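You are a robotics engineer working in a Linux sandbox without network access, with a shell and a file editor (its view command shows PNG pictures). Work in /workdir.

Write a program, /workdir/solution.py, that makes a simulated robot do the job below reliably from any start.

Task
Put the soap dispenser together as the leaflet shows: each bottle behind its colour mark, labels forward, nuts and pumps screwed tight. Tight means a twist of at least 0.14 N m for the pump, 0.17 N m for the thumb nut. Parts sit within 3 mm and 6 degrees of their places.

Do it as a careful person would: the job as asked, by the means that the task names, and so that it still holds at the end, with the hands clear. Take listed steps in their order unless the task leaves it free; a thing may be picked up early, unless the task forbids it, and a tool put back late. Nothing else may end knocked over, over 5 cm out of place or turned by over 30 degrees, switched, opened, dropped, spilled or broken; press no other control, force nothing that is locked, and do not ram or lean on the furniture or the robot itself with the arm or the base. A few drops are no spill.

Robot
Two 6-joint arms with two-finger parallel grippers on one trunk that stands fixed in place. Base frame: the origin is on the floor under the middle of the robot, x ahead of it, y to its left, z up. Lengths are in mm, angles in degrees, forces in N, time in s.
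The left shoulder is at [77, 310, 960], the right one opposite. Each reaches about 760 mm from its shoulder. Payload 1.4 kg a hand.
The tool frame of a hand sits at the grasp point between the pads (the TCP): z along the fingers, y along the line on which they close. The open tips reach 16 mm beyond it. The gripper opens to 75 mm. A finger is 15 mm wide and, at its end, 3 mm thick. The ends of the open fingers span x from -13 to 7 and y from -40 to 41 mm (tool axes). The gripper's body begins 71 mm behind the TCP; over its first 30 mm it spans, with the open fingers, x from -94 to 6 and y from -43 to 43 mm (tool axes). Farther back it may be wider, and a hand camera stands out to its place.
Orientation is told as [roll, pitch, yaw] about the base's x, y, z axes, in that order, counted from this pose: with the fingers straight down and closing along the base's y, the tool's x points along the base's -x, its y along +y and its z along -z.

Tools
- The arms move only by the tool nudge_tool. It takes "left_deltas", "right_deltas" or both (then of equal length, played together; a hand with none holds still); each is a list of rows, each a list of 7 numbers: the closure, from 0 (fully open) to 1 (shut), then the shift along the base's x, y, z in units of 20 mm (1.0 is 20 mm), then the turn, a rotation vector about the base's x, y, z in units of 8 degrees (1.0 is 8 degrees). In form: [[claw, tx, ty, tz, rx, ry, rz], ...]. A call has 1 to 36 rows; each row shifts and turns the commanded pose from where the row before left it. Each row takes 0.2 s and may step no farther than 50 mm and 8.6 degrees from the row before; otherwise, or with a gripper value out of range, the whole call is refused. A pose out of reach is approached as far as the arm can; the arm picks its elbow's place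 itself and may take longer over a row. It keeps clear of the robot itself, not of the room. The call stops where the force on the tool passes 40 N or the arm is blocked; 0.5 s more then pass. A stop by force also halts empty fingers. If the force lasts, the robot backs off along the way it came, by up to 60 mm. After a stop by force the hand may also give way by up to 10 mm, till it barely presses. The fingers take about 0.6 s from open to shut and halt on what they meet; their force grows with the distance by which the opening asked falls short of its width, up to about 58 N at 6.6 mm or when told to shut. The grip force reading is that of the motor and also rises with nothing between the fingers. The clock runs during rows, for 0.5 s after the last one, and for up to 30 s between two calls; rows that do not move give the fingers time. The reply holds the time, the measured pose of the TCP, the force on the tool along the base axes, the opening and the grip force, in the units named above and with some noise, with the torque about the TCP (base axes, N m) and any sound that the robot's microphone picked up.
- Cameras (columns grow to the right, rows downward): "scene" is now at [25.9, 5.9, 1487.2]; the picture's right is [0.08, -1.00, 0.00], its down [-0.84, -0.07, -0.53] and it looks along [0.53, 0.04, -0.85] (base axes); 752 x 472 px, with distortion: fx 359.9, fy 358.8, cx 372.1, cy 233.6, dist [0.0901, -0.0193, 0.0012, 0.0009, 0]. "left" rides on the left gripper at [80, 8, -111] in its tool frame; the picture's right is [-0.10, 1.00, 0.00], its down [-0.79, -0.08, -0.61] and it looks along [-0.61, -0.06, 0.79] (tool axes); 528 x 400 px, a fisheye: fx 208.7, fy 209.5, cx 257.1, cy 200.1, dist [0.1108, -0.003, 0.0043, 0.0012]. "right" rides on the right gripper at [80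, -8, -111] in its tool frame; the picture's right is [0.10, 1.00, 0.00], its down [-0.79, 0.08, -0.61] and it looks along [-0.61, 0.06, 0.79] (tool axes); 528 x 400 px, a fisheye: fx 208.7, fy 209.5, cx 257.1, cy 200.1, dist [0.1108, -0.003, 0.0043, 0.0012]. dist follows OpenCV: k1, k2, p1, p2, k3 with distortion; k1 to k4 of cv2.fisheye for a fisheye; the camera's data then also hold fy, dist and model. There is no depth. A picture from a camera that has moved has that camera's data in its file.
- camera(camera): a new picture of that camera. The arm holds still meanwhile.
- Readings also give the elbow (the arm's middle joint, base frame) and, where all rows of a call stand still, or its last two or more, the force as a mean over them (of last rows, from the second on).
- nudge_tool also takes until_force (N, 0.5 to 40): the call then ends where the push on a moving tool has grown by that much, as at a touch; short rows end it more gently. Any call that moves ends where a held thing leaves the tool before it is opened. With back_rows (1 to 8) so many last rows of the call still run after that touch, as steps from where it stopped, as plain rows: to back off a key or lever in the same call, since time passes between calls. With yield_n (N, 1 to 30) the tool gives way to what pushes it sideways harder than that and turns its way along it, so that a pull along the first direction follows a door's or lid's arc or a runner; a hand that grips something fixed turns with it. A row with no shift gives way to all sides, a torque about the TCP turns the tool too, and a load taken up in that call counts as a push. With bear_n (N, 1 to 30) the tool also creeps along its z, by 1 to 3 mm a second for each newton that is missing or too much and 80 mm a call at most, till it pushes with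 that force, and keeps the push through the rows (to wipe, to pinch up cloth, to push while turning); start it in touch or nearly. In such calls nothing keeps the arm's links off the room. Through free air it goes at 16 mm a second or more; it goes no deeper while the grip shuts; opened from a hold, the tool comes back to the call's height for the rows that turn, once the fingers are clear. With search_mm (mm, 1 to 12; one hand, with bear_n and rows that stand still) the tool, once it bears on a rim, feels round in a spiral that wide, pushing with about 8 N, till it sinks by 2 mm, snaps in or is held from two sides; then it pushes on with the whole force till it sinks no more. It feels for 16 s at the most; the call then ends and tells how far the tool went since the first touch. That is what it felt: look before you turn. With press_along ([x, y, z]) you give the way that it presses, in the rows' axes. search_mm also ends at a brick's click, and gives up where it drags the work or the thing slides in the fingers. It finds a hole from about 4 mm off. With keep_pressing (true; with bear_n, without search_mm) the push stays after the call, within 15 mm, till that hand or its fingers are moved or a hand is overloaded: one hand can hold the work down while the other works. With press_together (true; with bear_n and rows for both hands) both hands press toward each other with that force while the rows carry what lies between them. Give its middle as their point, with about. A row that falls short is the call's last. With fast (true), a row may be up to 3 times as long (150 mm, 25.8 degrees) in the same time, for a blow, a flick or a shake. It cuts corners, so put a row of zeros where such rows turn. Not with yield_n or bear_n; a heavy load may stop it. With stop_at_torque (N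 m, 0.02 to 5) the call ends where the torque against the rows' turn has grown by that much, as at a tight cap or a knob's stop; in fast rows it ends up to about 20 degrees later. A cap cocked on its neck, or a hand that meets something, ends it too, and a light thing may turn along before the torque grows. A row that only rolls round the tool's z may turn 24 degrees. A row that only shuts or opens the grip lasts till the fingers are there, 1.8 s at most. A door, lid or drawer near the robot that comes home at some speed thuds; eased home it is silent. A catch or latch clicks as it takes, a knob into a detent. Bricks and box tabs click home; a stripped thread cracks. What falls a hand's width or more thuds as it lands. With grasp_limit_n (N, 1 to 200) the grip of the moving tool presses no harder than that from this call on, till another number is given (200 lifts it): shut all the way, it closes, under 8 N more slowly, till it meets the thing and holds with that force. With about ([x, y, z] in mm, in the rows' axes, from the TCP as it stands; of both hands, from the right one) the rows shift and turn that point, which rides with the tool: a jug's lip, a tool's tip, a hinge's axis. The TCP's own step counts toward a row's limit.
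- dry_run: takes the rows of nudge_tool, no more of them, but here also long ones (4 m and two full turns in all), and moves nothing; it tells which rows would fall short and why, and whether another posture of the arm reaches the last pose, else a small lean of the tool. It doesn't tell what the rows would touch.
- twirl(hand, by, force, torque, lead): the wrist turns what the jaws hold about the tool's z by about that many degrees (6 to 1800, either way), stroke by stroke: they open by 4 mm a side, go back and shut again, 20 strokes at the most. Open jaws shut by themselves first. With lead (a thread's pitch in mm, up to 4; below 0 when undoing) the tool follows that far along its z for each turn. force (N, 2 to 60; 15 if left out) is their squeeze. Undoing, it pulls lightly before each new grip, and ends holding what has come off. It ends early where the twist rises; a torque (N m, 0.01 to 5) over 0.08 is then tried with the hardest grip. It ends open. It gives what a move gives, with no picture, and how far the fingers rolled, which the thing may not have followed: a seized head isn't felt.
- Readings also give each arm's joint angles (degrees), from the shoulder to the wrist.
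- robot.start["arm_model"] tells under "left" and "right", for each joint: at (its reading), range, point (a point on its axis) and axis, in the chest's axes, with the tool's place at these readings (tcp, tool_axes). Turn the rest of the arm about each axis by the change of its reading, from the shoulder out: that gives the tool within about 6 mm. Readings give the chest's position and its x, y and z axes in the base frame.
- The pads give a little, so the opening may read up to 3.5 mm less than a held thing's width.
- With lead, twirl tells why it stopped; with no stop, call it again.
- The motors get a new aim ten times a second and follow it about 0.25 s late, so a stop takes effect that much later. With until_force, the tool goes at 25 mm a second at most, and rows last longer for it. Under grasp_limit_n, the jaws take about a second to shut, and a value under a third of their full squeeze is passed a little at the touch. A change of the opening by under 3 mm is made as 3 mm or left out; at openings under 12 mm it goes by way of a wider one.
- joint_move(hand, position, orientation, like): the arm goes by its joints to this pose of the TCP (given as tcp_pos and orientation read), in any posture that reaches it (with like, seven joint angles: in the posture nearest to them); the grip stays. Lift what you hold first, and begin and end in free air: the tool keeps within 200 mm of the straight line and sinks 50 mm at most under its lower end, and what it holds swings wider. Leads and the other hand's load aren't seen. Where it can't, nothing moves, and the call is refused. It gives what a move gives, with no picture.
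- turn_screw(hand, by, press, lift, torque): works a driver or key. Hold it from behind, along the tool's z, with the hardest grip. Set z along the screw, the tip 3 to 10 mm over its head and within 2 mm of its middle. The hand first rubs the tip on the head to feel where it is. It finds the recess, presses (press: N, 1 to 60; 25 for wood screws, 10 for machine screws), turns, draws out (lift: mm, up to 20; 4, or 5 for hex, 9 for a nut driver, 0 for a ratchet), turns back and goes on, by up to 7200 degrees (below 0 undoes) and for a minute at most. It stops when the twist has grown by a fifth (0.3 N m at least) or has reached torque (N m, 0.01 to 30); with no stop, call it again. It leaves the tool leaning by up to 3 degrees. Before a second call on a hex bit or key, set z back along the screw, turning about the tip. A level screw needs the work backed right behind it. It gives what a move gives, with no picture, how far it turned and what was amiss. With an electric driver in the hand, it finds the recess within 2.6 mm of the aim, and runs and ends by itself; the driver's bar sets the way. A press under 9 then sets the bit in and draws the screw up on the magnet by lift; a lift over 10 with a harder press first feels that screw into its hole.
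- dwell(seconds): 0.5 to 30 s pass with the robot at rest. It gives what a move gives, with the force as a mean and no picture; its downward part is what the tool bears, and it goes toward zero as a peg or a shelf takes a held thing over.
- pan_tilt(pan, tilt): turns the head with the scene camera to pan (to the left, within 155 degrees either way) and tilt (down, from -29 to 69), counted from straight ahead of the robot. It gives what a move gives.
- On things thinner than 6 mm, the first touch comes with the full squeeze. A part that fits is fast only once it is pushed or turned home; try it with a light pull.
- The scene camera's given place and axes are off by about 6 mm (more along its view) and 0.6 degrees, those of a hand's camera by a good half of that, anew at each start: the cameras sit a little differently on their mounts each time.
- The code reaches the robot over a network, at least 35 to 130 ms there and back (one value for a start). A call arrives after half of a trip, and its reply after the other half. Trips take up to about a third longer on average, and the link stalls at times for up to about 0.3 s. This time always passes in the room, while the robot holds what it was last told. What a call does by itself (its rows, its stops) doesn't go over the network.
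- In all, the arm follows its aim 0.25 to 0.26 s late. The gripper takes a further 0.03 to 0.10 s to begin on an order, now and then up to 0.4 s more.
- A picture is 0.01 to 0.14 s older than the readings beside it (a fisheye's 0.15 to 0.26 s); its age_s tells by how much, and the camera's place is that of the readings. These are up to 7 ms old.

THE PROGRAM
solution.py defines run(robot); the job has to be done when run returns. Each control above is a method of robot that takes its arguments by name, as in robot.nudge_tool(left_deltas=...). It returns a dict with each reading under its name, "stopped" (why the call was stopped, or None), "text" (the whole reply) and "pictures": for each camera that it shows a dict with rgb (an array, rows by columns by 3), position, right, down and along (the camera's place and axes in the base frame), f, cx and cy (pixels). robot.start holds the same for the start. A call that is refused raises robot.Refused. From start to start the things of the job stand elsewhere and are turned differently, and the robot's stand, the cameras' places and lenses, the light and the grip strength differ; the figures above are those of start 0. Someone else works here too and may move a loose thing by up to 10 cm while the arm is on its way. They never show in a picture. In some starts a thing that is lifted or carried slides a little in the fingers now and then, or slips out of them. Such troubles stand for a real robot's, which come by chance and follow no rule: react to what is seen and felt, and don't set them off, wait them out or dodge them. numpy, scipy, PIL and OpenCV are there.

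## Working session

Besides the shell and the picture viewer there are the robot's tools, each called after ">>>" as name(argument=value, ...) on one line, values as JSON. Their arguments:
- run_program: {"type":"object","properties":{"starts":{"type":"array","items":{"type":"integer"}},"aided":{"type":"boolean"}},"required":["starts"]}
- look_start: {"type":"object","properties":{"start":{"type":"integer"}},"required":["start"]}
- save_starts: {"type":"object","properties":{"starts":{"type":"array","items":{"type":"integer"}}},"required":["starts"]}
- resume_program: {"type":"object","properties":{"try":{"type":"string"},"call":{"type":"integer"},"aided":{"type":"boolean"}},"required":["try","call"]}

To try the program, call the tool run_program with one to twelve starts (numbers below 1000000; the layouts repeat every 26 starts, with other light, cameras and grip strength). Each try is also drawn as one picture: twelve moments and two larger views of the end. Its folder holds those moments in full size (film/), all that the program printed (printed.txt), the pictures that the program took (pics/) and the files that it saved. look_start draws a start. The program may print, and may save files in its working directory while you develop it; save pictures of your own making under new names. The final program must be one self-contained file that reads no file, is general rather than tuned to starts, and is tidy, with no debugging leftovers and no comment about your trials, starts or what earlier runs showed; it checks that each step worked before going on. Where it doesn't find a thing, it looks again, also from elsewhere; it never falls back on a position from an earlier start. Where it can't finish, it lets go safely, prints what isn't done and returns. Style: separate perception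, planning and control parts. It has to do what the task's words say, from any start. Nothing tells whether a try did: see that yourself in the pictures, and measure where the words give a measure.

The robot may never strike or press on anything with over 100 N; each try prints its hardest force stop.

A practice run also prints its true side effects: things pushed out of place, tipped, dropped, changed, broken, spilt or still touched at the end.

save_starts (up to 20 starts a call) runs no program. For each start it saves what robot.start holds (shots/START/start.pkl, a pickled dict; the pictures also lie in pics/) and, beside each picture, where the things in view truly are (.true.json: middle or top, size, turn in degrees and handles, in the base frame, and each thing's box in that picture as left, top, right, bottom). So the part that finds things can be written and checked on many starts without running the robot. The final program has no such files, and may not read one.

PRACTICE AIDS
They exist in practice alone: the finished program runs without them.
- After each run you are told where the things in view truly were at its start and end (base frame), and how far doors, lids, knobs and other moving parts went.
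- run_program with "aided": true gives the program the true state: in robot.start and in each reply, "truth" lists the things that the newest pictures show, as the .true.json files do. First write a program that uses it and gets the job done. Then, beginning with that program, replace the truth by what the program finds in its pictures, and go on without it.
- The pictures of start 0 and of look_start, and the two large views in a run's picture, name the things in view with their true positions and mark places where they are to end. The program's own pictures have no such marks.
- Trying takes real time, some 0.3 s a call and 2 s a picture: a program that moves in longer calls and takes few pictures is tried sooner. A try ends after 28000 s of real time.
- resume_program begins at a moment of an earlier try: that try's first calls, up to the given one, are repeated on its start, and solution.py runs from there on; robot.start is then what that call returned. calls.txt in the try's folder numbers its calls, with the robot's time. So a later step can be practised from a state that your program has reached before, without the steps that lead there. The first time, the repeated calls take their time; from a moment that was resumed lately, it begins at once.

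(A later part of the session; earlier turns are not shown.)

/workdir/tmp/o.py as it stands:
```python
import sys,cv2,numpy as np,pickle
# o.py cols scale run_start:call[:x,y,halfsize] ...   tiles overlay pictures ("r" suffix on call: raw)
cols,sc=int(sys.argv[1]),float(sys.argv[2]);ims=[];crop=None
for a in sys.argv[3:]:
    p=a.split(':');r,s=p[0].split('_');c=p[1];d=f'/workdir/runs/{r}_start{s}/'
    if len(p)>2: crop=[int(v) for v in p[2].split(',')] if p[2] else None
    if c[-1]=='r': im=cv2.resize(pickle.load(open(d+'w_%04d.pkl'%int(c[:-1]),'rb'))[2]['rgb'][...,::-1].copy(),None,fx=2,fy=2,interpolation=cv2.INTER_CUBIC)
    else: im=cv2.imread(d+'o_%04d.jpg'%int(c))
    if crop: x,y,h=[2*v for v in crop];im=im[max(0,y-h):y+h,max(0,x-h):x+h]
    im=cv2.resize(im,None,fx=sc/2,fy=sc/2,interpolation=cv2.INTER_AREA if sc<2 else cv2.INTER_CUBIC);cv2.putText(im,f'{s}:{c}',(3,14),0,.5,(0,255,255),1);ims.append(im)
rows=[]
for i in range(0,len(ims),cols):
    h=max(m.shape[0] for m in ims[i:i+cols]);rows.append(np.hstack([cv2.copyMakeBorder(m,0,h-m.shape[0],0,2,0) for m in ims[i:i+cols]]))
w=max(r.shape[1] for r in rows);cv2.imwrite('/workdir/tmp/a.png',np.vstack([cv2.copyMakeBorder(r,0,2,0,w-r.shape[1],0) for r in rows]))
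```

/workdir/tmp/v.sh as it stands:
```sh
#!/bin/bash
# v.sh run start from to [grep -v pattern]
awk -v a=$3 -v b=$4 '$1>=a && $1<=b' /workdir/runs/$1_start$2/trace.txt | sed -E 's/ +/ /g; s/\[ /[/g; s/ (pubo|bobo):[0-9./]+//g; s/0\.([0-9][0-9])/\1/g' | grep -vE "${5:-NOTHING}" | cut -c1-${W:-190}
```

```bash
cd /workdir; cat tmp/lg.py; cat tmp/devtools.py
```

```text
import pickle,sys,numpy as np
r,s,a,b=sys.argv[1],sys.argv[2],int(sys.argv[3]),int(sys.argv[4]);keys=sys.argv[5:]
for n,k,kw,o in pickle.load(open(f'/workdir/runs/{r}_start{s}/log.pkl','rb')):
    if a<=n<=b:
        h='left' if 'left_deltas' in kw else 'right' if 'right_deltas' in kw else None
        if h: print(n,h[0],len(kw[h+'_deltas']),'cl %.2f'%kw[h+'_deltas'][-1][0],o['time_s'],o[h+'_tcp_pos'],'w',o[h+'_gripper_width'],'g',o[h+'_grasp_force'],'F',o[h+'_force'],'Tz',o[h+'_wrist_torque'][2],*[(t['centre'],t['yaw'],t['tilt']) for t in o.get('truth') or [] if any(x in t['name'] for x in keys)])


import pickle,time,base64,zlib,traceback,functools
np.set_printoptions(suppress=True,linewidth=200,precision=2)
TR=open('trace.txt','w');JOB=[None];SPY=[None]
def fmt(x): return str(np.round(x,2)) if isinstance(x,(float,np.floating)) else str(np.round(x,1)) if isinstance(x,np.ndarray) else str(x)
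def note(*a):
    s=SPY[0];TR.write('%4d %5.0f '%(s.n,s.t)+' '.join(map(fmt,a))+'\n');TR.flush()
def rel(W,a,b):
    T=W.pose(a,b);return np.r_[T[:3,3],turn_vector(T)].round(1)
TNAMES={'dispenser holder':'holder','lock plate':'plate','thumb nut':'nut','drip pan':'pan','pump':'pump','bottle board':'bottle board','pump board':'pump board','shampoo refill bottle':'orange bottle','conditioner refill bottle':'white bottle','body wash refill bottle':'green bottle'}
CENTRE={'holder':(0,0,58),'plate':(0,0,2),'nut':(0,0,7.5),'pan':(0,0,8.5),'pump':(0,-5.5,-7.7),'bottle':(0,0,57),'board':(0,0,4)}
def true_of(W,name):
    tr=SPY[0].truth
    if not tr or name not in W.nodes: return None
    k=name if name in TNAMES.values() else name.split()[-1]
    c=carry(W.pose(name),CENTRE[name.split()[-1]])
    ts=[t for t in tr if TNAMES.get(t['name'])==k]
    return min(ts,key=lambda t:length(np.array(t['centre'])-c)) if ts else None
def true_rel(W,name):
    """true centre in the true holder's frame, yaw, tilt, and the estimate's error in that frame"""
    t,h=true_of(W,name),true_of(W,'holder')
    if t is None: return ''
    H=upright(*h['centre'][:2],740,h['yaw']) if h and name!='holder' else frame()
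    E=W.pose(name,'holder') if h and name!='holder' else W.pose(name)
    c=carry(inverse(H),t['centre']);y=wrap(t['yaw']-heading(H));e=carry(E,CENTRE[name.split()[-1]])-c
    return 'T(%.1f %.1f %.0f y%.0f t%s) err(%.1f %.1f %.1f y%.0f l%.0f)'%(*c,y,t['tilt'],*e,wrap(heading(E)-y,W.shapes[name].period) if name in W.shapes else 0,lean(E))
class Spy:
    def __init__(s,r): s._r=r;s.n=0;s.t=r.start['time_s'];s.start=r.start;s.Refused=r.Refused;s.truth=r.start.get('truth');s.last=None;s.log=[];s.pics=0
    def __getattr__(s,k):
        f=getattr(s._r,k)
        def g(**kw):
            out=f(**kw);s.n+=1;s.last=out;s.t=out.get('time_s',s.t)
            if out.get('truth'): s.truth=out['truth']
            if out.get('stopped'): note('STOP',k,out['stopped'])
            if k=='joint_move': note('JOINTMOVE')
            snd=[l for l in out.get('text','').split('\n') if 'sound' in l.lower() or 'thud' in l.lower() or 'click' in l.lower()]
            if snd: note('SOUND',snd)
            s.log.append((s.n,k,kw,{a:b for a,b in out.items() if a not in('pictures','text','arm_model')}))
            return out
        return g
def pack_world(W):
    W=W.copy();W.nodes={k:tuple(v) for k,v in W.nodes.items()};W.shapes=list(W.shapes);return W.__dict__
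def unpack_world(d):
    W=World.__new__(World);W.__dict__=d;W.nodes={k:Node(*v) for k,v in W.nodes.items()};W.shapes={k:THINGS[k][0] for k in W.shapes};return W
def checkpoint(J,tag):
    A={h:{k:v for k,v in a.__dict__.items() if k not in('robot','world')} for h,a in J.hands.arms.items()}
    for a in A.values(): a['reply']={k:v for k,v in a['reply'].items() if k not in('pictures','truth','arm_model')}
    rest=lambda o,skip:{k:v for k,v in o.__dict__.items() if k not in skip}
    pickle.dump((pack_world(J.world),A,rest(J,('robot','world','watch','hands')),rest(J.watch,('robot','world','blanks')),rest(J.hands,('world','watch','arms','kinds')),FIRST[0],SPY[0].n),open('ck_%04d.pkl'%SPY[0].n,'wb'))
FIRST=[None]
def restore(robot,blob):
    Wd,A,j,w,h,first,n=pickle.loads(zlib.decompress(base64.b64decode(blob)));robot.start=first;robot.n=n;J=Job(robot);W=unpack_world(Wd);J.world.__dict__=W.__dict__
    J.__dict__.update(j);J.watch.__dict__.update(w);J.hands.__dict__.update(h)
    for k,d in A.items(): J.hands.arms[k].__dict__.update(d)
    return J
def draw(world,view,sc=2):
    O=[view.outline(world.shapes[n],world.pose(n),world.solids(n)) for n in world.shapes];uv=np.vstack([o.pixels for o in O]+[np.zeros((0,2))])
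    im=(255*np.clip(view.light/view.middle*.3,0,1)**(1/2.2)*(.6+.4*view.free[...,None])).astype(np.uint8)
    im=cv2.resize(np.ascontiguousarray(im[...,::-1]),None,fx=sc,fy=sc,interpolation=cv2.INTER_CUBIC)
    for u,v in uv: cv2.circle(im,(int(((u+.5)*sc-.5)*16),int(((v+.5)*sc-.5)*16)),11,(255,0,255),-1,cv2.LINE_AA,4)
    return im
def hook(cls,name,before=None,after=None):
    f=getattr(cls,name)
    @functools.wraps(f)
    def g(self,*a,**k):
        if before: before(self,*a)
        try: out=f(self,*a,**k)
        except Trouble as e:
            if not getattr(e,'noted',0): note('TROUBLE in',name,e);e.noted=1
            raise
        if after: after(self,out,*a)
        return out
    setattr(cls,name,g)
LAST={}
def short(n): return n if ' ' not in n else n[:2]+n.split()[-1][:2]
hook(World,'observe',after=lambda W,m,view,*a:LAST.__setitem__('m',m) if W is JOB[0].world and not a else None)
_pic=Watch.picture;PICS={}
def picture(self,camera):
    out=self.robot.camera(camera=camera);pickle.dump((pack_world(self.world),camera,out['pictures'][camera],out.get('truth')),open('w_%04d.pkl'%SPY[0].n,'wb'))
    v=self.world.view(out['pictures'][camera],camera);PICS[id(v)]=out['pictures'][camera]
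    while len(PICS)>30: PICS.pop(next(iter(PICS)))
    return v
Watch.picture=picture
def after_learn(w,out,view):
    W=w.world;cv2.imwrite('o_%04d.jpg'%SPY[0].n,draw(W,view),[1,80])
    note('  see',view.camera[0],' '.join('%s%s:%.2f/%.2f/%.2f'%('!' if n in out[1] else '',short(n),*m) for n,m in LAST.get('m',{}).items() if m.share>.1))
    n=LAST.get('focus')
    if n in W.shapes and 'holder' in W.shapes: note('     ',n,'on',W.parent(n),true_rel(W,n),'grip %s'%rel(W,n,W.parent(n)) if W.parent(n) in SIDE else '',w.labels.get(n,''))
hook(Watch,'learn',after=after_learn)
hook(Watch,'search',after=lambda w,out,view,n,*a:note('search',n,true_rel(w.world,n) if n in w.world.shapes else 'no'))
hook(Watch,'search_stray',after=lambda w,out,views,n,*a:note('stray',n,out,w.world.parent(n) if out else '',true_rel(w.world,n) if out else ''))
hook(Watch,'lose',before=lambda w,n:note('lose',n))
hook(Watch,'see')
def at_step(J,what,method,*a):
    LAST['focus']=a[0] if a else {'fit_plate':'plate','fit_pan':'pan'}.get(method.__name__,'holder');checkpoint(J,what);note('==',what)
    pickle.dump(SPY[0].log,open('log.pkl','wb'))
def after_step(J,ok,what,*a):
    n=LAST['focus'];note('== done' if ok else '== FAILED',what,true_rel(J.world,n),'| holder',true_rel(J.world,'holder'))
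hook(Job,'attempt',at_step,after_step)
def brief(a): return [x for x in a if isinstance(x,(str,int,float))]
for _n in 'park travel line_up grip take bring let_go drag feed hook_on leave_on_thread lift put_back put_down rub set_down clear shut_on'.split():
    hook(Hands,_n,before=(lambda _n:lambda s,*a:note(_n,*brief(a)) if _n!='park' else None)(_n),after=(lambda s,o,h,*a:note('  opening',s.arms[h].opening)) if _n=='shut_on' else None)
hook(Screwing,"_stroke",after=lambda s,o,*a:note('  stroke',s.hand,'to',s.yaw-s.last,'of',s.first-s.last,'twists',np.round(o,2).tolist(),'free',float(np.median(s.free_twists)),'h',s.height))
for _n in ('point','tighten'): hook(Screwing,_n,before=(lambda _n:lambda s,*a:note(_n,s.name,s.hand,s.tilt))(_n))
hook(Arm,'settle',after=lambda s,o,pose:note('  settle miss',(s.pose[:3,3]-pose[:3,3]),turn_vector(s.pose@inverse(pose))))
hook(Arm,'slide',after=lambda s,o,a,pose,*r:note('  slide miss',(s.pose[:3,3]-pose[:3,3]),turn_vector(s.pose@inverse(pose)),'F',np.array(s.reply[s.hand+'_force'])))
for _n in 'fit_bottle fit_plate fit_nut fit_pump fit_pan check stand_holder get_acquainted inspect rearrange plan locate'.split(): hook(Job,_n)
_cg=choose_grasp
def choose_grasp(W,n,ways,kinds,*a):
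    t=time.time();p=_cg(W,n,ways,kinds,*a)
    note('plan',n,*((p.hand,'w',p.kind.width,'tilt',lean(p.grasp),'at take',lean(W.pose(n)@p.grasp),'at place',lean(p.way.poses[-1]@p.square),'rating',p.rating,'cost',p.way.cost) if p else ('NONE',)),'%.0fs'%(time.time()-t));return p
_fs=find_stray
def find_stray(W,views,n,place):
    t=time.time();out=_fs(W,views,n,place);note('find_stray',n,len(views),'rating',out.rating,'%.0fs'%(time.time()-t))
    pickle.dump((pack_world(W),[(PICS[id(v)],v.camera,v.pose,v.free) for v in views],n,place,SPY[0].truth,out.rating,out.pose),open('s_%04d.pkl'%SPY[0].n,'wb'));return out
BLOB=None;FROM=0;UNTIL=99
def run(robot):
    robot=SPY[0]=Spy(robot);FIRST[0]={k:v for k,v in robot.start.items() if k not in('arm_model','truth')}
    J=JOB[0]=restore(robot,BLOB) if BLOB else Job(robot);FIRST[0]={k:v for k,v in robot.start.items() if k not in('arm_model','truth')}
    steps=J.steps;J.steps=lambda:steps()[FROM:UNTIL]
    global checkpoint
    _ck=checkpoint
    def checkpoint(J,t):
        s=J.__dict__.pop('steps');_ck(J,t);J.steps=s
    try: J.run()
    except Exception: note(traceback.format_exc());print('CRASH')
    finally: pickle.dump(robot.log,open('log.pkl','wb'))
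    if robot.truth:
        for n in J.world.shapes: note('END',n,true_rel(J.world,n))
```

```bash
cd /workdir; grep -n "VARIANT\|STOP" runs/041_start78/trace.txt runs/041_start79/trace.txt | cut -c1-150; n=$(grep -m1 VARIANT runs/041_start78/trace.txt | awk '{print $1}'); W=150 tmp/v.sh 041 78 $n $((n+32)) "see "; python3 tmp/lg.py 041 78 $((n+5)) $((n+32)) pump | cut -c1-250
```

```text
runs/041_start78/trace.txt:75:  43   136 STOP nudge_tool stopped in row 17 (left hand): the held thing left the tool; the commanded pose is now the me
runs/041_start78/trace.txt:334: 228   576 VARIANT 0
runs/041_start78/trace.txt:345: 239   612 STOP nudge_tool stopped in row 26 (left hand): the held thing left the tool; the commanded pose is now the m
runs/041_start78/trace.txt:353: 244   625 VARIANT 0
runs/041_start78/trace.txt:495: 384   911 VARIANT 1
runs/041_start78/trace.txt:640: 531  1220 VARIANT 2
runs/041_start79/trace.txt:237: 151   350 VARIANT 2
runs/041_start79/trace.txt:248: 162   386 STOP nudge_tool stopped in row 26 (left hand): the held thing left the tool; the commanded pose is now the m
runs/041_start79/trace.txt:256: 167   399 VARIANT 2
runs/041_start79/trace.txt:401: 309   685 VARIANT 0
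runs/041_start79/trace.txt:411: 319   719 STOP nudge_tool stopped in row 25 (left hand): the held thing left the tool; the commanded pose is now the m
runs/041_start79/trace.txt:419: 325   733 VARIANT 0
runs/041_start79/trace.txt:552: 455   998 VARIANT 1
 228 576 first pump on holder T(-51.4 19.7 108 y68 t0) err(0.5 0.0 0.5 y0 l0) 
 228 576 point first pump left 10
 228 576 VARIANT 0
 229 578 travel left
 233 596 first pump on holder T(-51.4 19.7 108 y68 t0) err(0.1 0.3 0.2 y-0 l0) 
 233 596 line_up left left 2.2
 234 599 settle miss [-0.1 -0.3 0.1] [0.1 -0.3 0.1]
 235 599 first pump on holder T(-51.4 19.7 108 y68 t0) err(0.0 0.3 0.2 y-0 l0) 
 236 602 slide miss [0.1 -0.4 1.7] [0.2 -0.3 -0. ] F [-0.1 -0.6 1.6]
 236 602 shut_on left first pump 35
 237 604 opening 28.5
 239 612 STOP nudge_tool stopped in row 26 (left hand): the held thing left the tool; the commanded pose is now the measured one
 239 612 TROUBLE in fit_pump the left arm was stopped: stopped in row 26 (left hand): the held thing left the tool; the commanded pose is now the meas
 239 612 clear
 244 625 first pump on holder T(-50.8 18.4 108 y61 t0) err(-0.5 1.6 0.2 y7 l0) 
 244 625 first pump on holder T(-50.8 18.4 108 y61 t0) err(-0.5 1.6 0.2 y6 l0) 
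 244 625 point first pump left 10
 244 625 VARIANT 0
 245 627 travel left
 247 634 first pump on holder T(-50.8 18.4 108 y61 t0) err(-0.5 1.5 0.2 y6 l0) 
 247 634 line_up left left 2.2
 249 638 JOINTMOVE
 249 638 settle miss [0. 1.9 -2.1] [0.2 0.2 -0.1]
 250 638 first pump on holder T(-50.8 18.4 108 y61 t0) err(-0.5 1.5 0.3 y6 l0) 
 251 642 settle miss [0.8 -0.6 0.8] [0.1 -0.2 0.2]
 252 642 first pump on holder T(-50.8 18.4 108 y61 t0) err(-0.5 1.4 0.3 y5 l0) 
 253 645 slide miss [-0.2 -0.6 1.9] [0.1 -0.3 0.1] F [1. 1.2 1.5]
 253 645 shut_on left first pump 35
 254 647 opening 28.7
 256 655 rose -16 F -0.1
 259 657 first pump on holder T(-61.4 21.6 108 y-103 t0) err(-0.0 1.7 0.1 y-2 l0) 
 260 660 slide miss [-0.1 -0.1 -1.1] [0.1 0. 0.1] F [-0.1 -0.6 -1.8]
234 l 10 cl 0.39 599.3 [375.5, 161.3, 921.0] w 46.3 g 0.1 F [-0.2, 0.3, 2.4] Tz -0.05 ([558.0, -134.0, 813.0], -84.0, 0) ([376.0, 155.0, 848.0], 0.0, 0) ([572.0, -274.0, 813.0], -84.0, 0) ([456.0, -215.0, 780.0], -84.0, 0)
236 l 10 cl 0.39 602.4 [375.0, 159.8, 884.5] w 46.3 g 0.1 F [-0.1, -0.6, 1.6] Tz 0.04 ([558.0, -134.0, 813.0], -84.0, 0) ([376.0, 155.0, 848.0], 0.0, 0) ([572.0, -274.0, 813.0], -84.0, 0) ([456.0, -215.0, 780.0], -84.0, 0)
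237 l 3 cl 1.00 604.2 [374.7, 159.6, 883.5] w 28.5 g 31.4 F [0.8, 1.1, 3.1] Tz -0.01 ([558.0, -134.0, 813.0], -84.0, 0) ([375.0, 155.0, 848.0], 0.0, 0) ([572.0, -274.0, 813.0], -84.0, 0) ([456.0, -215.0, 780.0], -84.0, 0)
238 l 4 cl 1.00 605.5 [374.8, 159.8, 883.8] w 28.5 g 32.0 F [-1.6, 1.2, -0.4] Tz 0.0 ([558.0, -134.0, 813.0], -84.0, 0) ([375.0, 155.0, 849.0], 0.0, 0) ([572.0, -274.0, 813.0], -84.0, 0) ([456.0, -215.0, 780.0], -84.0, 0)
239 l 30 cl 1.00 611.8 [372.5, 145.6, 885.1] w 17.6 g 33.9 F [0.3, -0.9, 1.0] Tz 0.07 ([558.0, -134.0, 813.0], -84.0, 0) ([377.0, 160.0, 851.0], -7.0, 5) ([572.0, -274.0, 813.0], -84.0, 0) ([456.0, -215.0, 780.0], -84.0, 0)
240 l 4 cl 1.00 613.2 [372.3, 145.3, 885.2] w 17.6 g 33.8 F [-1.3, -1.0, -0.6] Tz 0.06 ([558.0, -134.0, 813.0], -84.0, 0) ([377.0, 160.0, 851.0], -7.0, 5) ([572.0, -274.0, 813.0], -84.0, 0) ([456.0, -215.0, 780.0], -84.0, 0)
241 l 3 cl 0.55 614.6 [372.4, 145.2, 885.2] w 33.5 g 0.1 F [1.5, -0.3, 1.0] Tz -0.02 ([558.0, -134.0, 813.0], -84.0, 0) ([375.0, 154.0, 848.0], -7.0, 0) ([572.0, -274.0, 813.0], -84.0, 0) ([456.0, -215.0, 780.0], -84.0, 0)
242 l 9 cl 0.55 617.0 [372.8, 144.7, 934.9] w 33.5 g 0.0 F [0.2, -0.5, -2.0] Tz 0.03 ([558.0, -134.0, 813.0], -84.0, 0) ([375.0, 154.0, 848.0], -7.0, 0) ([572.0, -274.0, 813.0], -84.0, 0) ([456.0, -215.0, 780.0], -84.0, 0)
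243 l 35 cl 0.55 624.6 [197.3, 567.3, 989.6] w 33.5 g 0.1 F [1.9, 2.2, 0.5] Tz 0.02 ([558.0, -134.0, 813.0], -84.0, 0) ([375.0, 154.0, 848.0], -7.0, 0) ([572.0, -274.0, 813.0], -84.0, 0)
245 l 3 cl 0.39 627.1 [197.1, 567.4, 989.5] w 45.5 g 0.0 F [2.7, 3.0, 1.9] Tz 0.06 ([558.0, -134.0, 813.0], -84.0, 0) ([375.0, 154.0, 848.0], -7.0, 0) ([572.0, -274.0, 813.0], -84.0, 0)
246 l 34 cl 0.39 634.5 [374.4, 162.5, 924.7] w 45.5 g 0.0 F [0.5, 1.1, 1.9] Tz 0.03 ([558.0, -134.0, 813.0], -84.0, 0) ([375.0, 154.0, 848.0], -7.0, 0) ([572.0, -274.0, 813.0], -84.0, 0) ([456.0, -215.0, 780.0], -84.0, 0)
248 l 10 cl 0.39 637.7 [376.4, 163.5, 920.6] w 45.5 g 0.1 F [-0.3, -0.9, 1.1] Tz -0.05 ([558.0, -134.0, 813.0], -84.0, 0) ([375.0, 154.0, 848.0], -7.0, 0) ([572.0, -274.0, 813.0], -84.0, 0) ([456.0, -215.0, 780.0], -84.0, 0)
251 l 10 cl 0.39 641.6 [376.1, 160.6, 921.3] w 45.5 g 0.0 F [-1.0, -0.1, 2.3] Tz -0.04 ([558.0, -134.0, 813.0], -84.0, 0) ([375.0, 154.0, 848.0], -7.0, 0) ([572.0, -274.0, 813.0], -84.0, 0) ([456.0, -215.0, 780.0], -84.0, 0)
253 l 10 cl 0.39 644.7 [374.6, 159.2, 884.5] w 45.5 g 0.1 F [1.0, 1.2, 1.5] Tz 0.01 ([558.0, -134.0, 813.0], -84.0, 0) ([375.0, 154.0, 848.0], -7.0, 0) ([572.0, -274.0, 813.0], -84.0, 0) ([456.0, -215.0, 780.0], -84.0, 0)
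254 l 3 cl 1.00 646.7 [374.5, 158.8, 882.9] w 28.7 g 34.5 F [-1.7, 0.1, 3.9] Tz 0.02 ([558.0, -134.0, 813.0], -84.0, 0) ([375.0, 154.0, 848.0], -7.0, 0) ([572.0, -274.0, 813.0], -84.0, 0) ([456.0, -215.0, 780.0], -84.0, 0)
255 l 4 cl 1.00 648.1 [374.5, 158.7, 883.3] w 28.7 g 34.2 F [-0.7, 0.7, -0.1] Tz -0.04 ([558.0, -134.0, 813.0], -84.0, 0) ([375.0, 154.0, 848.0], -7.0, 0) ([572.0, -274.0, 813.0], -84.0, 0) ([456.0, -215.0, 780.0], -84.0, 0)
256 l 30 cl 1.00 654.7 [375.7, 155.3, 883.4] w 28.6 g 34.7 F [-2.6, 3.0, -0.1] Tz -0.04 ([558.0, -134.0, 813.0], -84.0, 0) ([375.0, 165.0, 849.0], -172.0, 0) ([572.0, -274.0, 813.0], -84.0, 0) ([456.0, -215.0, 780.0], -84.0, 0)
257 l 4 cl 1.00 656.1 [375.8, 156.1, 883.7] w 28.6 g 34.4 F [-0.6, 1.2, -0.2] Tz -0.01 ([558.0, -134.0, 813.0], -84.0, 0) ([375.0, 165.0, 849.0], -172.0, 0) ([572.0, -274.0, 813.0], -84.0, 0) ([456.0, -215.0, 780.0], -84.0, 0)
258 l 3 cl 0.39 657.4 [375.9, 156.3, 883.7] w 45.6 g 0.1 F [-1.8, 0.5, -0.6] Tz 0.03 ([558.0, -134.0, 813.0], -84.0, 0) ([374.0, 165.0, 848.0], -171.0, 0) ([572.0, -274.0, 813.0], -84.0, 0) ([456.0, -215.0, 780.0], -84.0, 0)
260 l 8 cl 0.39 660.1 [376.6, 157.4, 920.9] w 45.6 g 0.1 F [-0.1, -0.6, -1.8] Tz -0.04 ([558.0, -134.0, 813.0], -84.0, 0) ([374.0, 165.0, 848.0], -171.0, 0) ([572.0, -274.0, 813.0], -84.0, 0) ([456.0, -215.0, 780.0], -84.0, 0)
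```

```bash
cd /workdir; W=150 tmp/v.sh 041 78 384 425 "see |miss"; python3 tmp/lg.py 041 78 392 412 | cut -c1-250;  W=150 tmp/v.sh 041 79 455 485 "see |miss"
```

```text
 384 911 second pump on holder T(0.1 16.2 108 y-9 t0) err(-1.0 0.6 0.8 y-4 l0) 
 384 911 point second pump left 10
 384 911 VARIANT 1
 384 911 travel left
 389 931 second pump on holder T(0.1 16.2 108 y-9 t0) err(-1.0 0.7 0.7 y-3 l0) 
 389 931 line_up left left 2.2
 391 934 second pump on holder T(0.1 16.2 108 y-9 t0) err(-0.9 0.7 0.7 y-3 l0) 
 392 937 shut_on left second pump 35
 393 939 opening 28.6
 397 944 second pump on holder T(-3.7 17.7 108 y-49 t0) err(-1.3 1.7 0.5 y-10 l1) 
 399 950 line_up left left 2.2
 401 952 second pump on holder T(-3.7 17.7 108 y-49 t0) err(-1.3 1.6 0.4 y-10 l0) 
 402 955 shut_on left second pump 35
 403 957 opening 28.9
 405 962 rose -64 F 5.0
 408 964 second pump on holder T(1.0 15.8 108 y13 t0) err(0.1 0.5 0.3 y1 l0) 
 410 973 line_up left left 2.2
 411 973 second pump on holder T(1.0 15.8 108 y13 t0) err(0.0 0.4 0.3 y1 l0) 
 412 976 shut_on left second pump 35
 413 978 opening 29.0
 415 987 rose -92 F -0.7
 418 990 second pump on holder T(-5.5 23.8 108 y-120 t0) err(0.4 0.7 0.5 y-1 l0) 
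 420 999 line_up left left 2.2
 421 999 second pump on holder T(-5.5 23.8 108 y-120 t0) err(0.3 0.8 0.3 y-2 l0) 
 422 1002 shut_on left second pump 35
 423 1004 opening 28.6
 425 1010 rose -23 F 0.8
392 l 10 cl 0.39 937.1 [394.8, 103.8, 884.8] w 45.6 g 0.0 F [0.1, 0.7, 2.8] Tz 0.01
393 l 3 cl 1.00 938.9 [394.1, 103.5, 882.8] w 28.6 g 31.9 F [0.3, -1.0, 3.1] Tz 0.06
394 l 11 cl 1.00 941.7 [393.3, 104.9, 882.1] w 28.6 g 32.2 F [0.3, -1.2, 4.7] Tz 0.07
395 l 4 cl 1.00 943.0 [393.5, 105.4, 882.9] w 28.6 g 32.0 F [-1.4, 1.3, 1.1] Tz 0.01
396 l 3 cl 0.39 944.4 [393.6, 105.4, 882.9] w 45.6 g 0.1 F [-0.9, 0.2, -0.9] Tz 0.01
398 l 8 cl 0.39 947.4 [393.8, 107.8, 920.2] w 45.6 g 0.0 F [-1.1, 0.2, -2.1] Tz 0.05
399 l 8 cl 0.39 949.5 [396.0, 105.7, 925.2] w 45.6 g 0.0 F [0.1, 0.7, -1.0] Tz 0.04
400 l 10 cl 0.39 952.1 [395.6, 107.3, 920.4] w 45.6 g 0.1 F [-0.2, -0.1, 1.5] Tz -0.01
402 l 10 cl 0.39 955.4 [394.0, 106.5, 883.6] w 45.6 g 0.1 F [0.6, -1.0, 0.6] Tz 0.04
403 l 3 cl 1.00 957.2 [393.5, 107.0, 882.4] w 28.9 g 32.6 F [-0.2, 1.3, 4.7] Tz -0.01
404 l 4 cl 1.00 958.6 [393.9, 107.5, 882.9] w 28.9 g 31.9 F [-2.6, 1.6, -0.5] Tz -0.02
405 l 12 cl 1.00 961.5 [394.0, 105.7, 882.3] w 28.9 g 31.7 F [-2.4, 0.9, 5.0] Tz -0.07
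406 l 4 cl 1.00 962.9 [393.7, 104.8, 883.2] w 28.9 g 32.5 F [0.4, 0.4, 0.4] Tz 0.01
407 l 3 cl 0.39 964.4 [393.8, 105.0, 883.2] w 45.9 g 0.1 F [-0.8, 1.3, -1.0] Tz 0.02
409 l 8 cl 0.39 967.4 [396.2, 104.8, 920.9] w 45.9 g 0.1 F [-0.1, -0.1, -1.8] Tz -0.02
410 l 25 cl 0.39 973.0 [398.2, 108.1, 921.6] w 45.9 g 0.0 F [-3.6, 1.6, -1.8] Tz 0.05
412 l 10 cl 0.39 976.3 [397.4, 110.1, 881.9] w 45.9 g 0.0 F [-0.6, -0.6, 0.8] Tz -0.04
 455 998 third pump on holder T(54.1 17.4 108 y-10 t0) err(0.1 -0.5 0.6 y-5 l0) 
 455 998 point third pump left 10
 455 998 VARIANT 1
 455 998 travel left
 460 1017 third pump on holder T(54.1 17.4 108 y-10 t0) err(0.1 -0.5 0.7 y-5 l0) 
 460 1017 line_up left left 2.2
 461 1017 third pump on holder T(54.1 17.4 108 y-10 t0) err(0.1 -0.6 0.7 y-5 l0) 
 462 1021 shut_on left third pump 35
 463 1023 opening 28.5
 467 1028 third pump on holder T(51.2 18.7 108 y-50 t0) err(-0.8 1.2 0.5 y-16 l0) 
 469 1034 line_up left left 2.2
 471 1036 third pump on holder T(51.2 18.7 108 y-50 t0) err(-1.0 1.3 0.4 y-16 l0) 
 472 1040 shut_on left third pump 35
 473 1042 opening 29.1
 475 1046 rose -37 F 5.3
 478 1049 third pump on holder T(57.1 17.1 108 y18 t0) err(0.1 0.1 0.6 y-1 l0) 
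 480 1057 line_up left left 2.2
 482 1060 third pump on holder T(57.1 17.1 108 y18 t0) err(0.2 0.3 0.4 y-1 l0) 
 483 1063 shut_on left third pump 35
 484 1066 opening 29.1
```

```bash
cd /workdir; python3 tmp/o.py 4 2 041_78:391:264,160,90 041_78:397:264,160,90 041_78:401:264,160,90 041_78:408:264,160,90 041_79:461:264,160,90 041_79:467:264,160,90 041_79:471:264,160,90 041_79:478:264,160,90
```

```text
(no output)
```

View /workdir/tmp/a.png

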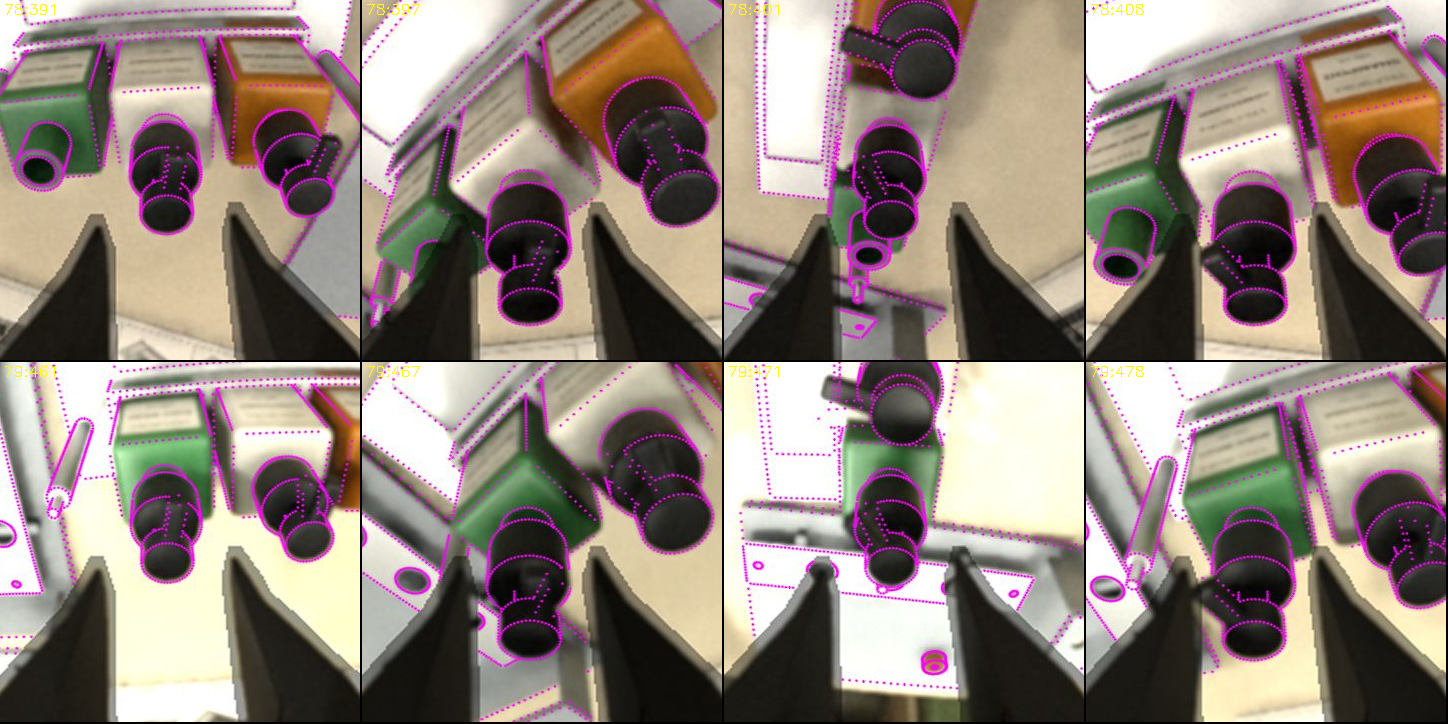

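```bash
cd /workdir; W=150 tmp/v.sh 041 82 95 150 "see |settle"
```

```text
 95 250 orange bottle on None T(200.3 -185.8 66 y166 t0) err(-1.9 -1.2 0.0 y-0 l0) [0. 0. -5.7 8. ]
 96 253 slide miss [0.5 -1.3 4. ] [0. -0.5 -0. ] F [-0.3 0. 1.5]
 97 254 shut_on left orange bottle 30
 98 256 opening 21.2
 98 256 lift left orange bottle
 102 261 orange bottle on left T(201.9 -179.0 96 y165 t2) err(-2.3 -0.6 0.9 y1 l2) grip [28.6 -0.2 105.6 42. -159.1 -6. ] [-2.3 0. -5.7 8. ]
 102 261 bring left orange bottle
 102 261 travel left
 105 272 orange bottle on left T(-54.7 87.6 111 y-1 t1) err(1.3 0.3 0.3 y1 l1) grip [28.6 -0.3 105.4 41.6 -159.4 -5.8] [-4.4 0. -5.7 8. ]
 106 276 slide miss [-2.6 -2.2 -4.9] [0.3 0.5 -0.2] F [-5.7 2.9 -3. ]
 106 276 feed left orange bottle
 106 276 line_up left orange bottle 1.5 orange bottle holder
 109 281 orange bottle on left T(-56.4 22.3 103 y-1 t1) err(0.5 -0.4 0.9 y1 l0) grip [28.3 -0.2 105.2 42.1 -159.5 -5.9] [-7. 0. -5.7 8. ]
 110 284 slide miss [0.1 0.5 1.2] [0.2 -0.1 -0.2] F [0.4 -0.6 -0.4]
 111 284 orange bottle on left T(-56.4 22.3 86 y-1 t1) err(0.9 -0.6 0.5 y1 l0) grip [27.6 -0.2 105.3 42.7 -159.9 -6. ] [-8. 0. -5.7 8. ]
 112 288 slide miss [0.9 0.5 3. ] [0.1 0.3 -0.2] F [-0.1 0. 3.8]
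 113 288 orange bottle on left T(-56.4 22.3 69 y0 t1) err(2.1 -3.6 1.4 y-0 l5) grip [35.3 0. 103. 41. -155.1 -7.7] [-8. 0. -5.7 3. ]
 114 293 slide miss [0.2 2. -5.7] [0.7 0.3 0.3] F [-1.6 1. -3.8]
 114 293 line_up left orange bottle 1.5 orange bottle holder
 116 296 orange bottle on left T(-56.2 23.2 102 y0 t3) err(-0.2 0.2 0.5 y0 l3) grip [30.9 0. 105.1 41.8 -157.5 -6.5] [-8. 0. -5.7 8. ]
 120 305 orange bottle on left T(-57.4 22.5 105 y0 t0) err(0.5 0.4 0.2 y-0 l0) grip [30.4 -0. 105.3 41.9 -158. -6.4] [-8. 0. -5.7 8. ]
 121 309 slide miss [0.6 0.2 3.4] [-0.2 -0.3 -0. ] F [-0.4 1.6 0.2]
 122 309 orange bottle on left T(-56.7 21.3 88 y0 t0) err(0.6 -0.1 0.9 y0 l1) grip [29.3 -0.1 105. 42.1 -158.9 -6.1] [-8. 0. -5.7 8. ]
 123 312 slide miss [0.6 1. 4.9] [-0.3 0.1 0.1] F [0.6 0.8 -0.1]
 124 312 orange bottle on left T(-55.7 21.1 71 y0 t1) err(1.8 -3.0 1.7 y0 l5) grip [37.8 0.1 101.7 40.4 -153.8 -7.9] [-8. 0. -5.7 3.5]
 125 317 slide miss [1.5 1.4 -2.8] [0.3 0.2 0.1] F [-1.7 1.6 -4. ]
 125 317 line_up left orange bottle 1.5 orange bottle holder
 128 322 orange bottle on left T(-57.2 23.5 103 y0 t3) err(0.6 -0.0 0.5 y-0 l2) grip [33.5 0.1 103.6 41. -156.1 -6.8] [-8. 0. -5.7 8. ]
 130 327 orange bottle on left T(-56.4 22.3 102 y0 t1) err(0.8 0.6 0.3 y0 l1) grip [32.7 -0. 104.3 41.1 -156.6 -6.6] [-8. 0. -5.7 8. ]
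 131 330 slide miss [1. 0.9 2.9] [-0.1 -0. 0.1] F [0.2 -0.1 0. ]
 132 330 orange bottle on left T(-55.9 20.1 87 y0 t0) err(0.5 0.7 1.2 y-0 l1) grip [31. -0.1 104.7 41.6 -157.9 -6.3] [-8. 0. -5.7 8. ]
 133 334 slide miss [0.9 0.9 3.4] [-0.4 0.2 0.1] F [0.2 0. -0.5]
 134 334 orange bottle on left T(-55.7 21.1 70 y0 t1) err(1.6 -3.1 1.5 y0 l5) grip [39.1 0.2 101. 40. -153.2 -8.1] [-8. 0. -5.7 7.4]
 135 338 slide miss [1.3 0.2 0.6] [-0.1 -0.2 0.1] F [-2.5 1.9 -3.3]
 135 338 line_up left orange bottle 1.5 orange bottle holder
 138 344 orange bottle on left T(-57.2 23.5 105 y0 t3) err(0.1 0.1 0.3 y-0 l3) grip [34.8 -0.1 103.7 40.7 -155.8 -7.2] [-8. 0. -5.7 8. ]
 142 353 orange bottle on left T(-55.7 21.1 102 y1 t0) err(-0.1 0.4 0.2 y-1 l0) grip [34.8 -0.2 103.9 40.6 -155.8 -7.2] [-8. 0. -5.7 8. ]
 143 356 slide miss [-0.3 -0.8 3.3] [-0.1 -0.1 -0.1] F [2.3 -0.6 -0.3]
 144 356 orange bottle on left T(-56.7 21.3 88 y0 t0) err(0.4 0.1 0.6 y0 l0) grip [34.4 -0.2 103.6 40.7 -156.2 -7.1] [-8. 0. -5.7 8. ]
 145 360 slide miss [0.9 1.2 6.6] [-0.2 -0.2 0. ] F [1.1 -0.3 -0.8]
 146 360 orange bottle on left T(-55.7 21.1 73 y0 t1) err(1.5 -2.5 1.9 y0 l3) grip [39.4 -0. 100.7 39.4 -153.6 -8.2] [-8. 0. -5.7 8. ]
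 147 364 slide miss [0.6 1.8 -0. ] [0.3 -0.1 0.2] F [-2.8 1.5 -4.1]
 147 364 TROUBLE in feed the orange bottle would not go in
 147 364 clear
 147 364 put_back left orange bottle
 147 364 lift left orange bottle
 150 369 put_down left orange bottle
 150 369 travel left
```

```bash
cd /workdir; python3 tmp/o.py 3 2 041_82:111:264,160,130 041_82:113:264,160,130 041_82:124:264,160,130; W=150 tmp/v.sh 041 82 150 330 "see |settle|slide|line_up|travel" | grep -v " on left" | head -70
```

```text
 150 369 put_down left orange bottle
 162 400 let_go left orange bottle
 166 406 JOINTMOVE
 169 414 orange bottle on None T(199.7 -188.8 66 y165 t0) err(-2.5 -0.6 0.0 y0 l1) [-8. 0. -5.7 8. ]
 169 414 orange bottle on None T(199.7 -188.8 66 y165 t0) err(-2.5 -0.7 -0.0 y0 l1) [-8. 0. -5.7 8. ]
 169 414 plan orange bottle left w 21.6 tilt 16.0 at take 15.48 at place 16.0 rating -2.64 cost 0 0s
 169 414 take orange bottle
 169 414 grip orange bottle
 171 422 JOINTMOVE
 172 422 orange bottle on None T(199.7 -188.8 66 y165 t0) err(-2.4 -1.1 0.1 y0 l0) [-8. 0. -5.7 8. ]
 174 425 orange bottle on None T(199.7 -188.8 66 y165 t0) err(-2.2 -1.1 0.1 y1 l0) [-8. 0. -5.7 8. ]
 175 428 shut_on left orange bottle 30
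 176 430 opening 21.2
 176 430 lift left orange bottle
 180 434 bring left orange bottle
 184 449 feed left orange bottle
 226 542 TROUBLE in feed the orange bottle would not go in
 226 542 clear
 226 542 put_back left orange bottle
 226 542 lift left orange bottle
 229 547 put_down left orange bottle
 236 566 let_go left orange bottle
 242 580 orange bottle on None T(198.7 -188.5 66 y166 t0) err(-2.3 -1.0 -0.0 y-0 l0) [-8. 0. -5.7 8. ]
 242 580 orange bottle on None T(198.7 -188.5 66 y166 t0) err(-2.3 -0.8 -0.1 y-0 l0) [-8. 0. -5.7 8. ]
 242 580 plan orange bottle left w 21.6 tilt 16.0 at take 15.85 at place 16.0 rating -2.54 cost 0 0s
 242 580 take orange bottle
 242 580 grip orange bottle
 244 587 orange bottle on None T(198.7 -188.5 66 y166 t0) err(-2.1 -1.1 0.1 y0 l0) [-8. 0. -5.7 8. ]
 247 592 orange bottle on None T(198.7 -188.5 66 y166 t0) err(-2.0 -1.0 0.0 y-0 l0) [-8. 0. -5.7 8. ]
 248 595 shut_on left orange bottle 30
 249 597 opening 21.2
 249 597 lift left orange bottle
 253 602 bring left orange bottle
 257 617 feed left orange bottle
 294 695 let_go left orange bottle holder
 298 701 orange bottle on holder T(-55.7 21.1 69 y0 t0) err(0.2 1.1 -0.3 y-0 l1) [-8. 0. -5.7 8. ]
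 298 701 == done put the orange bottle in T(-55.7 21.1 69 y0 t0) err(0.1 1.6 0.0 y-0 l0) | holder T(418.0 88.0 798 y103 t0) err(-8.8 4.3 0.0 y1 l0)
 298 701 == screw the first pump on
 298 701 plan first pump right w 29.6 tilt 30.0 at take 30.0 at place 30.0 rating -5.92 cost 1.83 0s
 298 701 take first pump
 298 701 grip first pump
 303 720 first pump on None T(-384.0 -67.3 73 y165 t0) err(-0.2 2.8 0.3 y1 l0) 
 305 723 first pump on None T(-384.0 -67.3 73 y165 t0) err(-0.2 2.9 0.3 y1 l0) 
 306 726 shut_on right first pump 35
 307 727 opening 28.8
 307 727 lift right first pump
 311 732 first pump on right T(-383.8 -62.3 139 y165 t1) err(-0.6 2.4 -0.5 y-1 l0) grip [6.5 -0.1 21.6 96.9 -121.5 -24.9] 
 311 732 bring right first pump
 313 739 first pump on right T(49.0 25.6 190 y-109 t1) err(-0.5 0.2 -0.6 y0 l0) grip [6.5 -0.1 21.3 96. -122.1 -24.7] 
 313 739 feed right first pump
 315 743 first pump on right T(49.5 23.5 187 y-110 t1) err(-0.9 -0.2 -0.0 y0 l0) grip [6.5 -0.1 21.3 95.6 -122.6 -24.4] 
 317 746 first pump on right T(49.5 23.5 163 y-111 t1) err(-0.3 0.0 0.0 y1 l1) grip [6.3 -0.1 20.7 96.2 -123.8 -23.1] 
 318 749 hook_on right first pump
 320 752 first pump on right T(48.0 25.9 122 y-111 t6) err(-0.4 -0.1 0.1 y1 l8) grip [6.4 -0.1 21.2 95.8 -123.3 -23.7] 
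 325 761 first pump on right T(54.4 22.3 110 y-111 t3) err(-0.4 -0.2 0.5 y1 l2) grip [7. -0.1 20.9 94.1 -120.9 -26.3] 
 325 761 leave_on_thread right first pump 0 0
 325 761 let_go right first pump holder
 329 768 first pump on holder T(51.7 24.0 109 y-110 t0) err(-1.2 0.5 -0.5 y-3 l0) 
 329 768 point first pump left 10
 329 768 VARIANT 2
```

View /workdir/tmp/a.png

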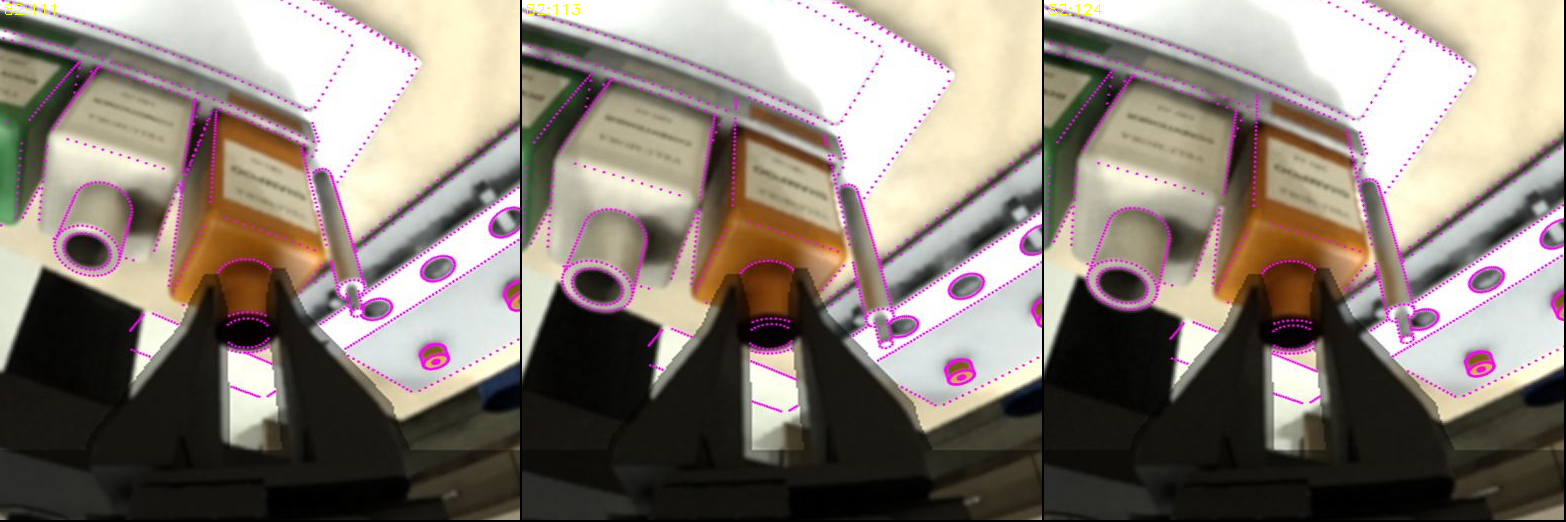

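```bash
cd /workdir; W=150 tmp/v.sh 041 83 262 312 "see |settle|line_up|travel" | head -70
```

```text
 263 616 second pump on right T(-6.0 19.7 188 y-62 t1) err(0.4 -0.3 -0.2 y1 l0) grip [4.8 -0.2 20.7 98.1 -126.1 -21.2] 
 263 616 feed right second pump
 264 616 second pump on right T(-6.0 19.7 188 y-62 t1) err(0.3 -0.3 -0.3 y1 l0) grip [4.7 -0.3 20.7 98.3 -126. -21.1] 
 265 620 slide miss [1. 0.2 -1.1] [-0.4 0.1 -0. ] F [3.5 5.6 1.8]
 266 620 second pump on right T(-4.9 20.5 162 y-61 t1) err(-0.1 -0.5 -0.3 y1 l0) grip [4.8 -0.3 20.7 98.4 -125.7 -21.2] 
 267 624 slide miss [2.3 -0. 0.8] [-0.1 -0.2 0. ] F [0.7 1.6 1.8]
 267 624 hook_on right second pump
 269 627 second pump on right T(-5.5 17.5 124 y-61 t8) err(-1.1 -0.2 -0.1 y1 l9) grip [4.8 -0.3 20.7 98.4 -125.6 -21.3] 
 271 631 second pump on right T(-6.5 17.7 123 y-61 t9) err(-0.7 0.1 0.6 y1 l9) grip [4.8 -0.3 20.6 98.4 -125.7 -21.3] 
 272 634 slide miss [1.8 -0.6 5.1] [0.2 -0.3 -0.1] F [-0.8 0.3 4.7]
 273 635 slide miss [-5.6 -2. 5.6] [-0.6 0.6 0.6] F [-6.1 -6.2 1.8]
 274 638 slide miss [-1.6 0.6 2.2] [0.2 -0.3 0.6] F [-3.2 -5.6 -2.2]
 275 640 slide miss [-1.2 2.1 8.3] [0.2 -0.4 0.5] F [1.7 0.6 9.3]
 276 640 second pump on right T(-3.9 20.2 109 y-61 t1) err(-0.3 0.2 -0.4 y1 l0) grip [4.9 -0.2 20.7 97.8 -125.7 -21.5] 
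 276 640 leave_on_thread right second pump 0 0
 276 640 let_go right second pump holder
 280 646 second pump on holder T(-3.9 20.2 108 y-61 t0) err(-1.3 -0.1 0.6 y-2 l1) 
 280 646 point second pump left 10
 280 646 VARIANT 0
 285 668 second pump on holder T(-3.9 20.2 108 y-61 t0) err(-1.0 -0.2 0.3 y-1 l0) 
 287 672 second pump on holder T(-3.9 20.2 108 y-61 t0) err(-1.0 -0.3 0.3 y-1 l0) 
 288 675 slide miss [1.6 -0.6 -0.4] [-0.2 -0.2 -0.2] F [-0.2 0.9 1.6]
 288 675 shut_on left second pump 35
 289 677 opening 28.8
 291 682 rose 1.27 F -1.0
 294 685 second pump on holder T(-4.3 19.3 109 y-57 t0) err(4.6 -4.6 0.8 y57 l0) 
 294 685 tighten second pump left 10
 295 689 slide miss [0.9 -2.1 0.5] [0.1 0.1 0.5] F [-0.3 0.2 -1.2]
 297 691 second pump on holder T(-4.3 19.3 109 y-57 t0) err(4.4 -5.4 0.9 y59 l0) 
 300 698 second pump on holder T(-4.3 19.3 109 y-57 t0) err(4.4 -6.0 1.0 y60 l0) 
 301 701 slide miss [-3.4 -0.2 -0.4] [0.1 0.8 0.3] F [-0.2 -0.3 2.6]
 302 704 shut_on left second pump 32.0
 303 705 TROUBLE in shut_on the fingers did not close on the second pump
 303 705 clear
 309 719 second pump on holder T(-4.6 18.3 109 y-58 t0) err(4.7 -5.0 0.9 y61 l0) 
 309 719 lose second pump
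```

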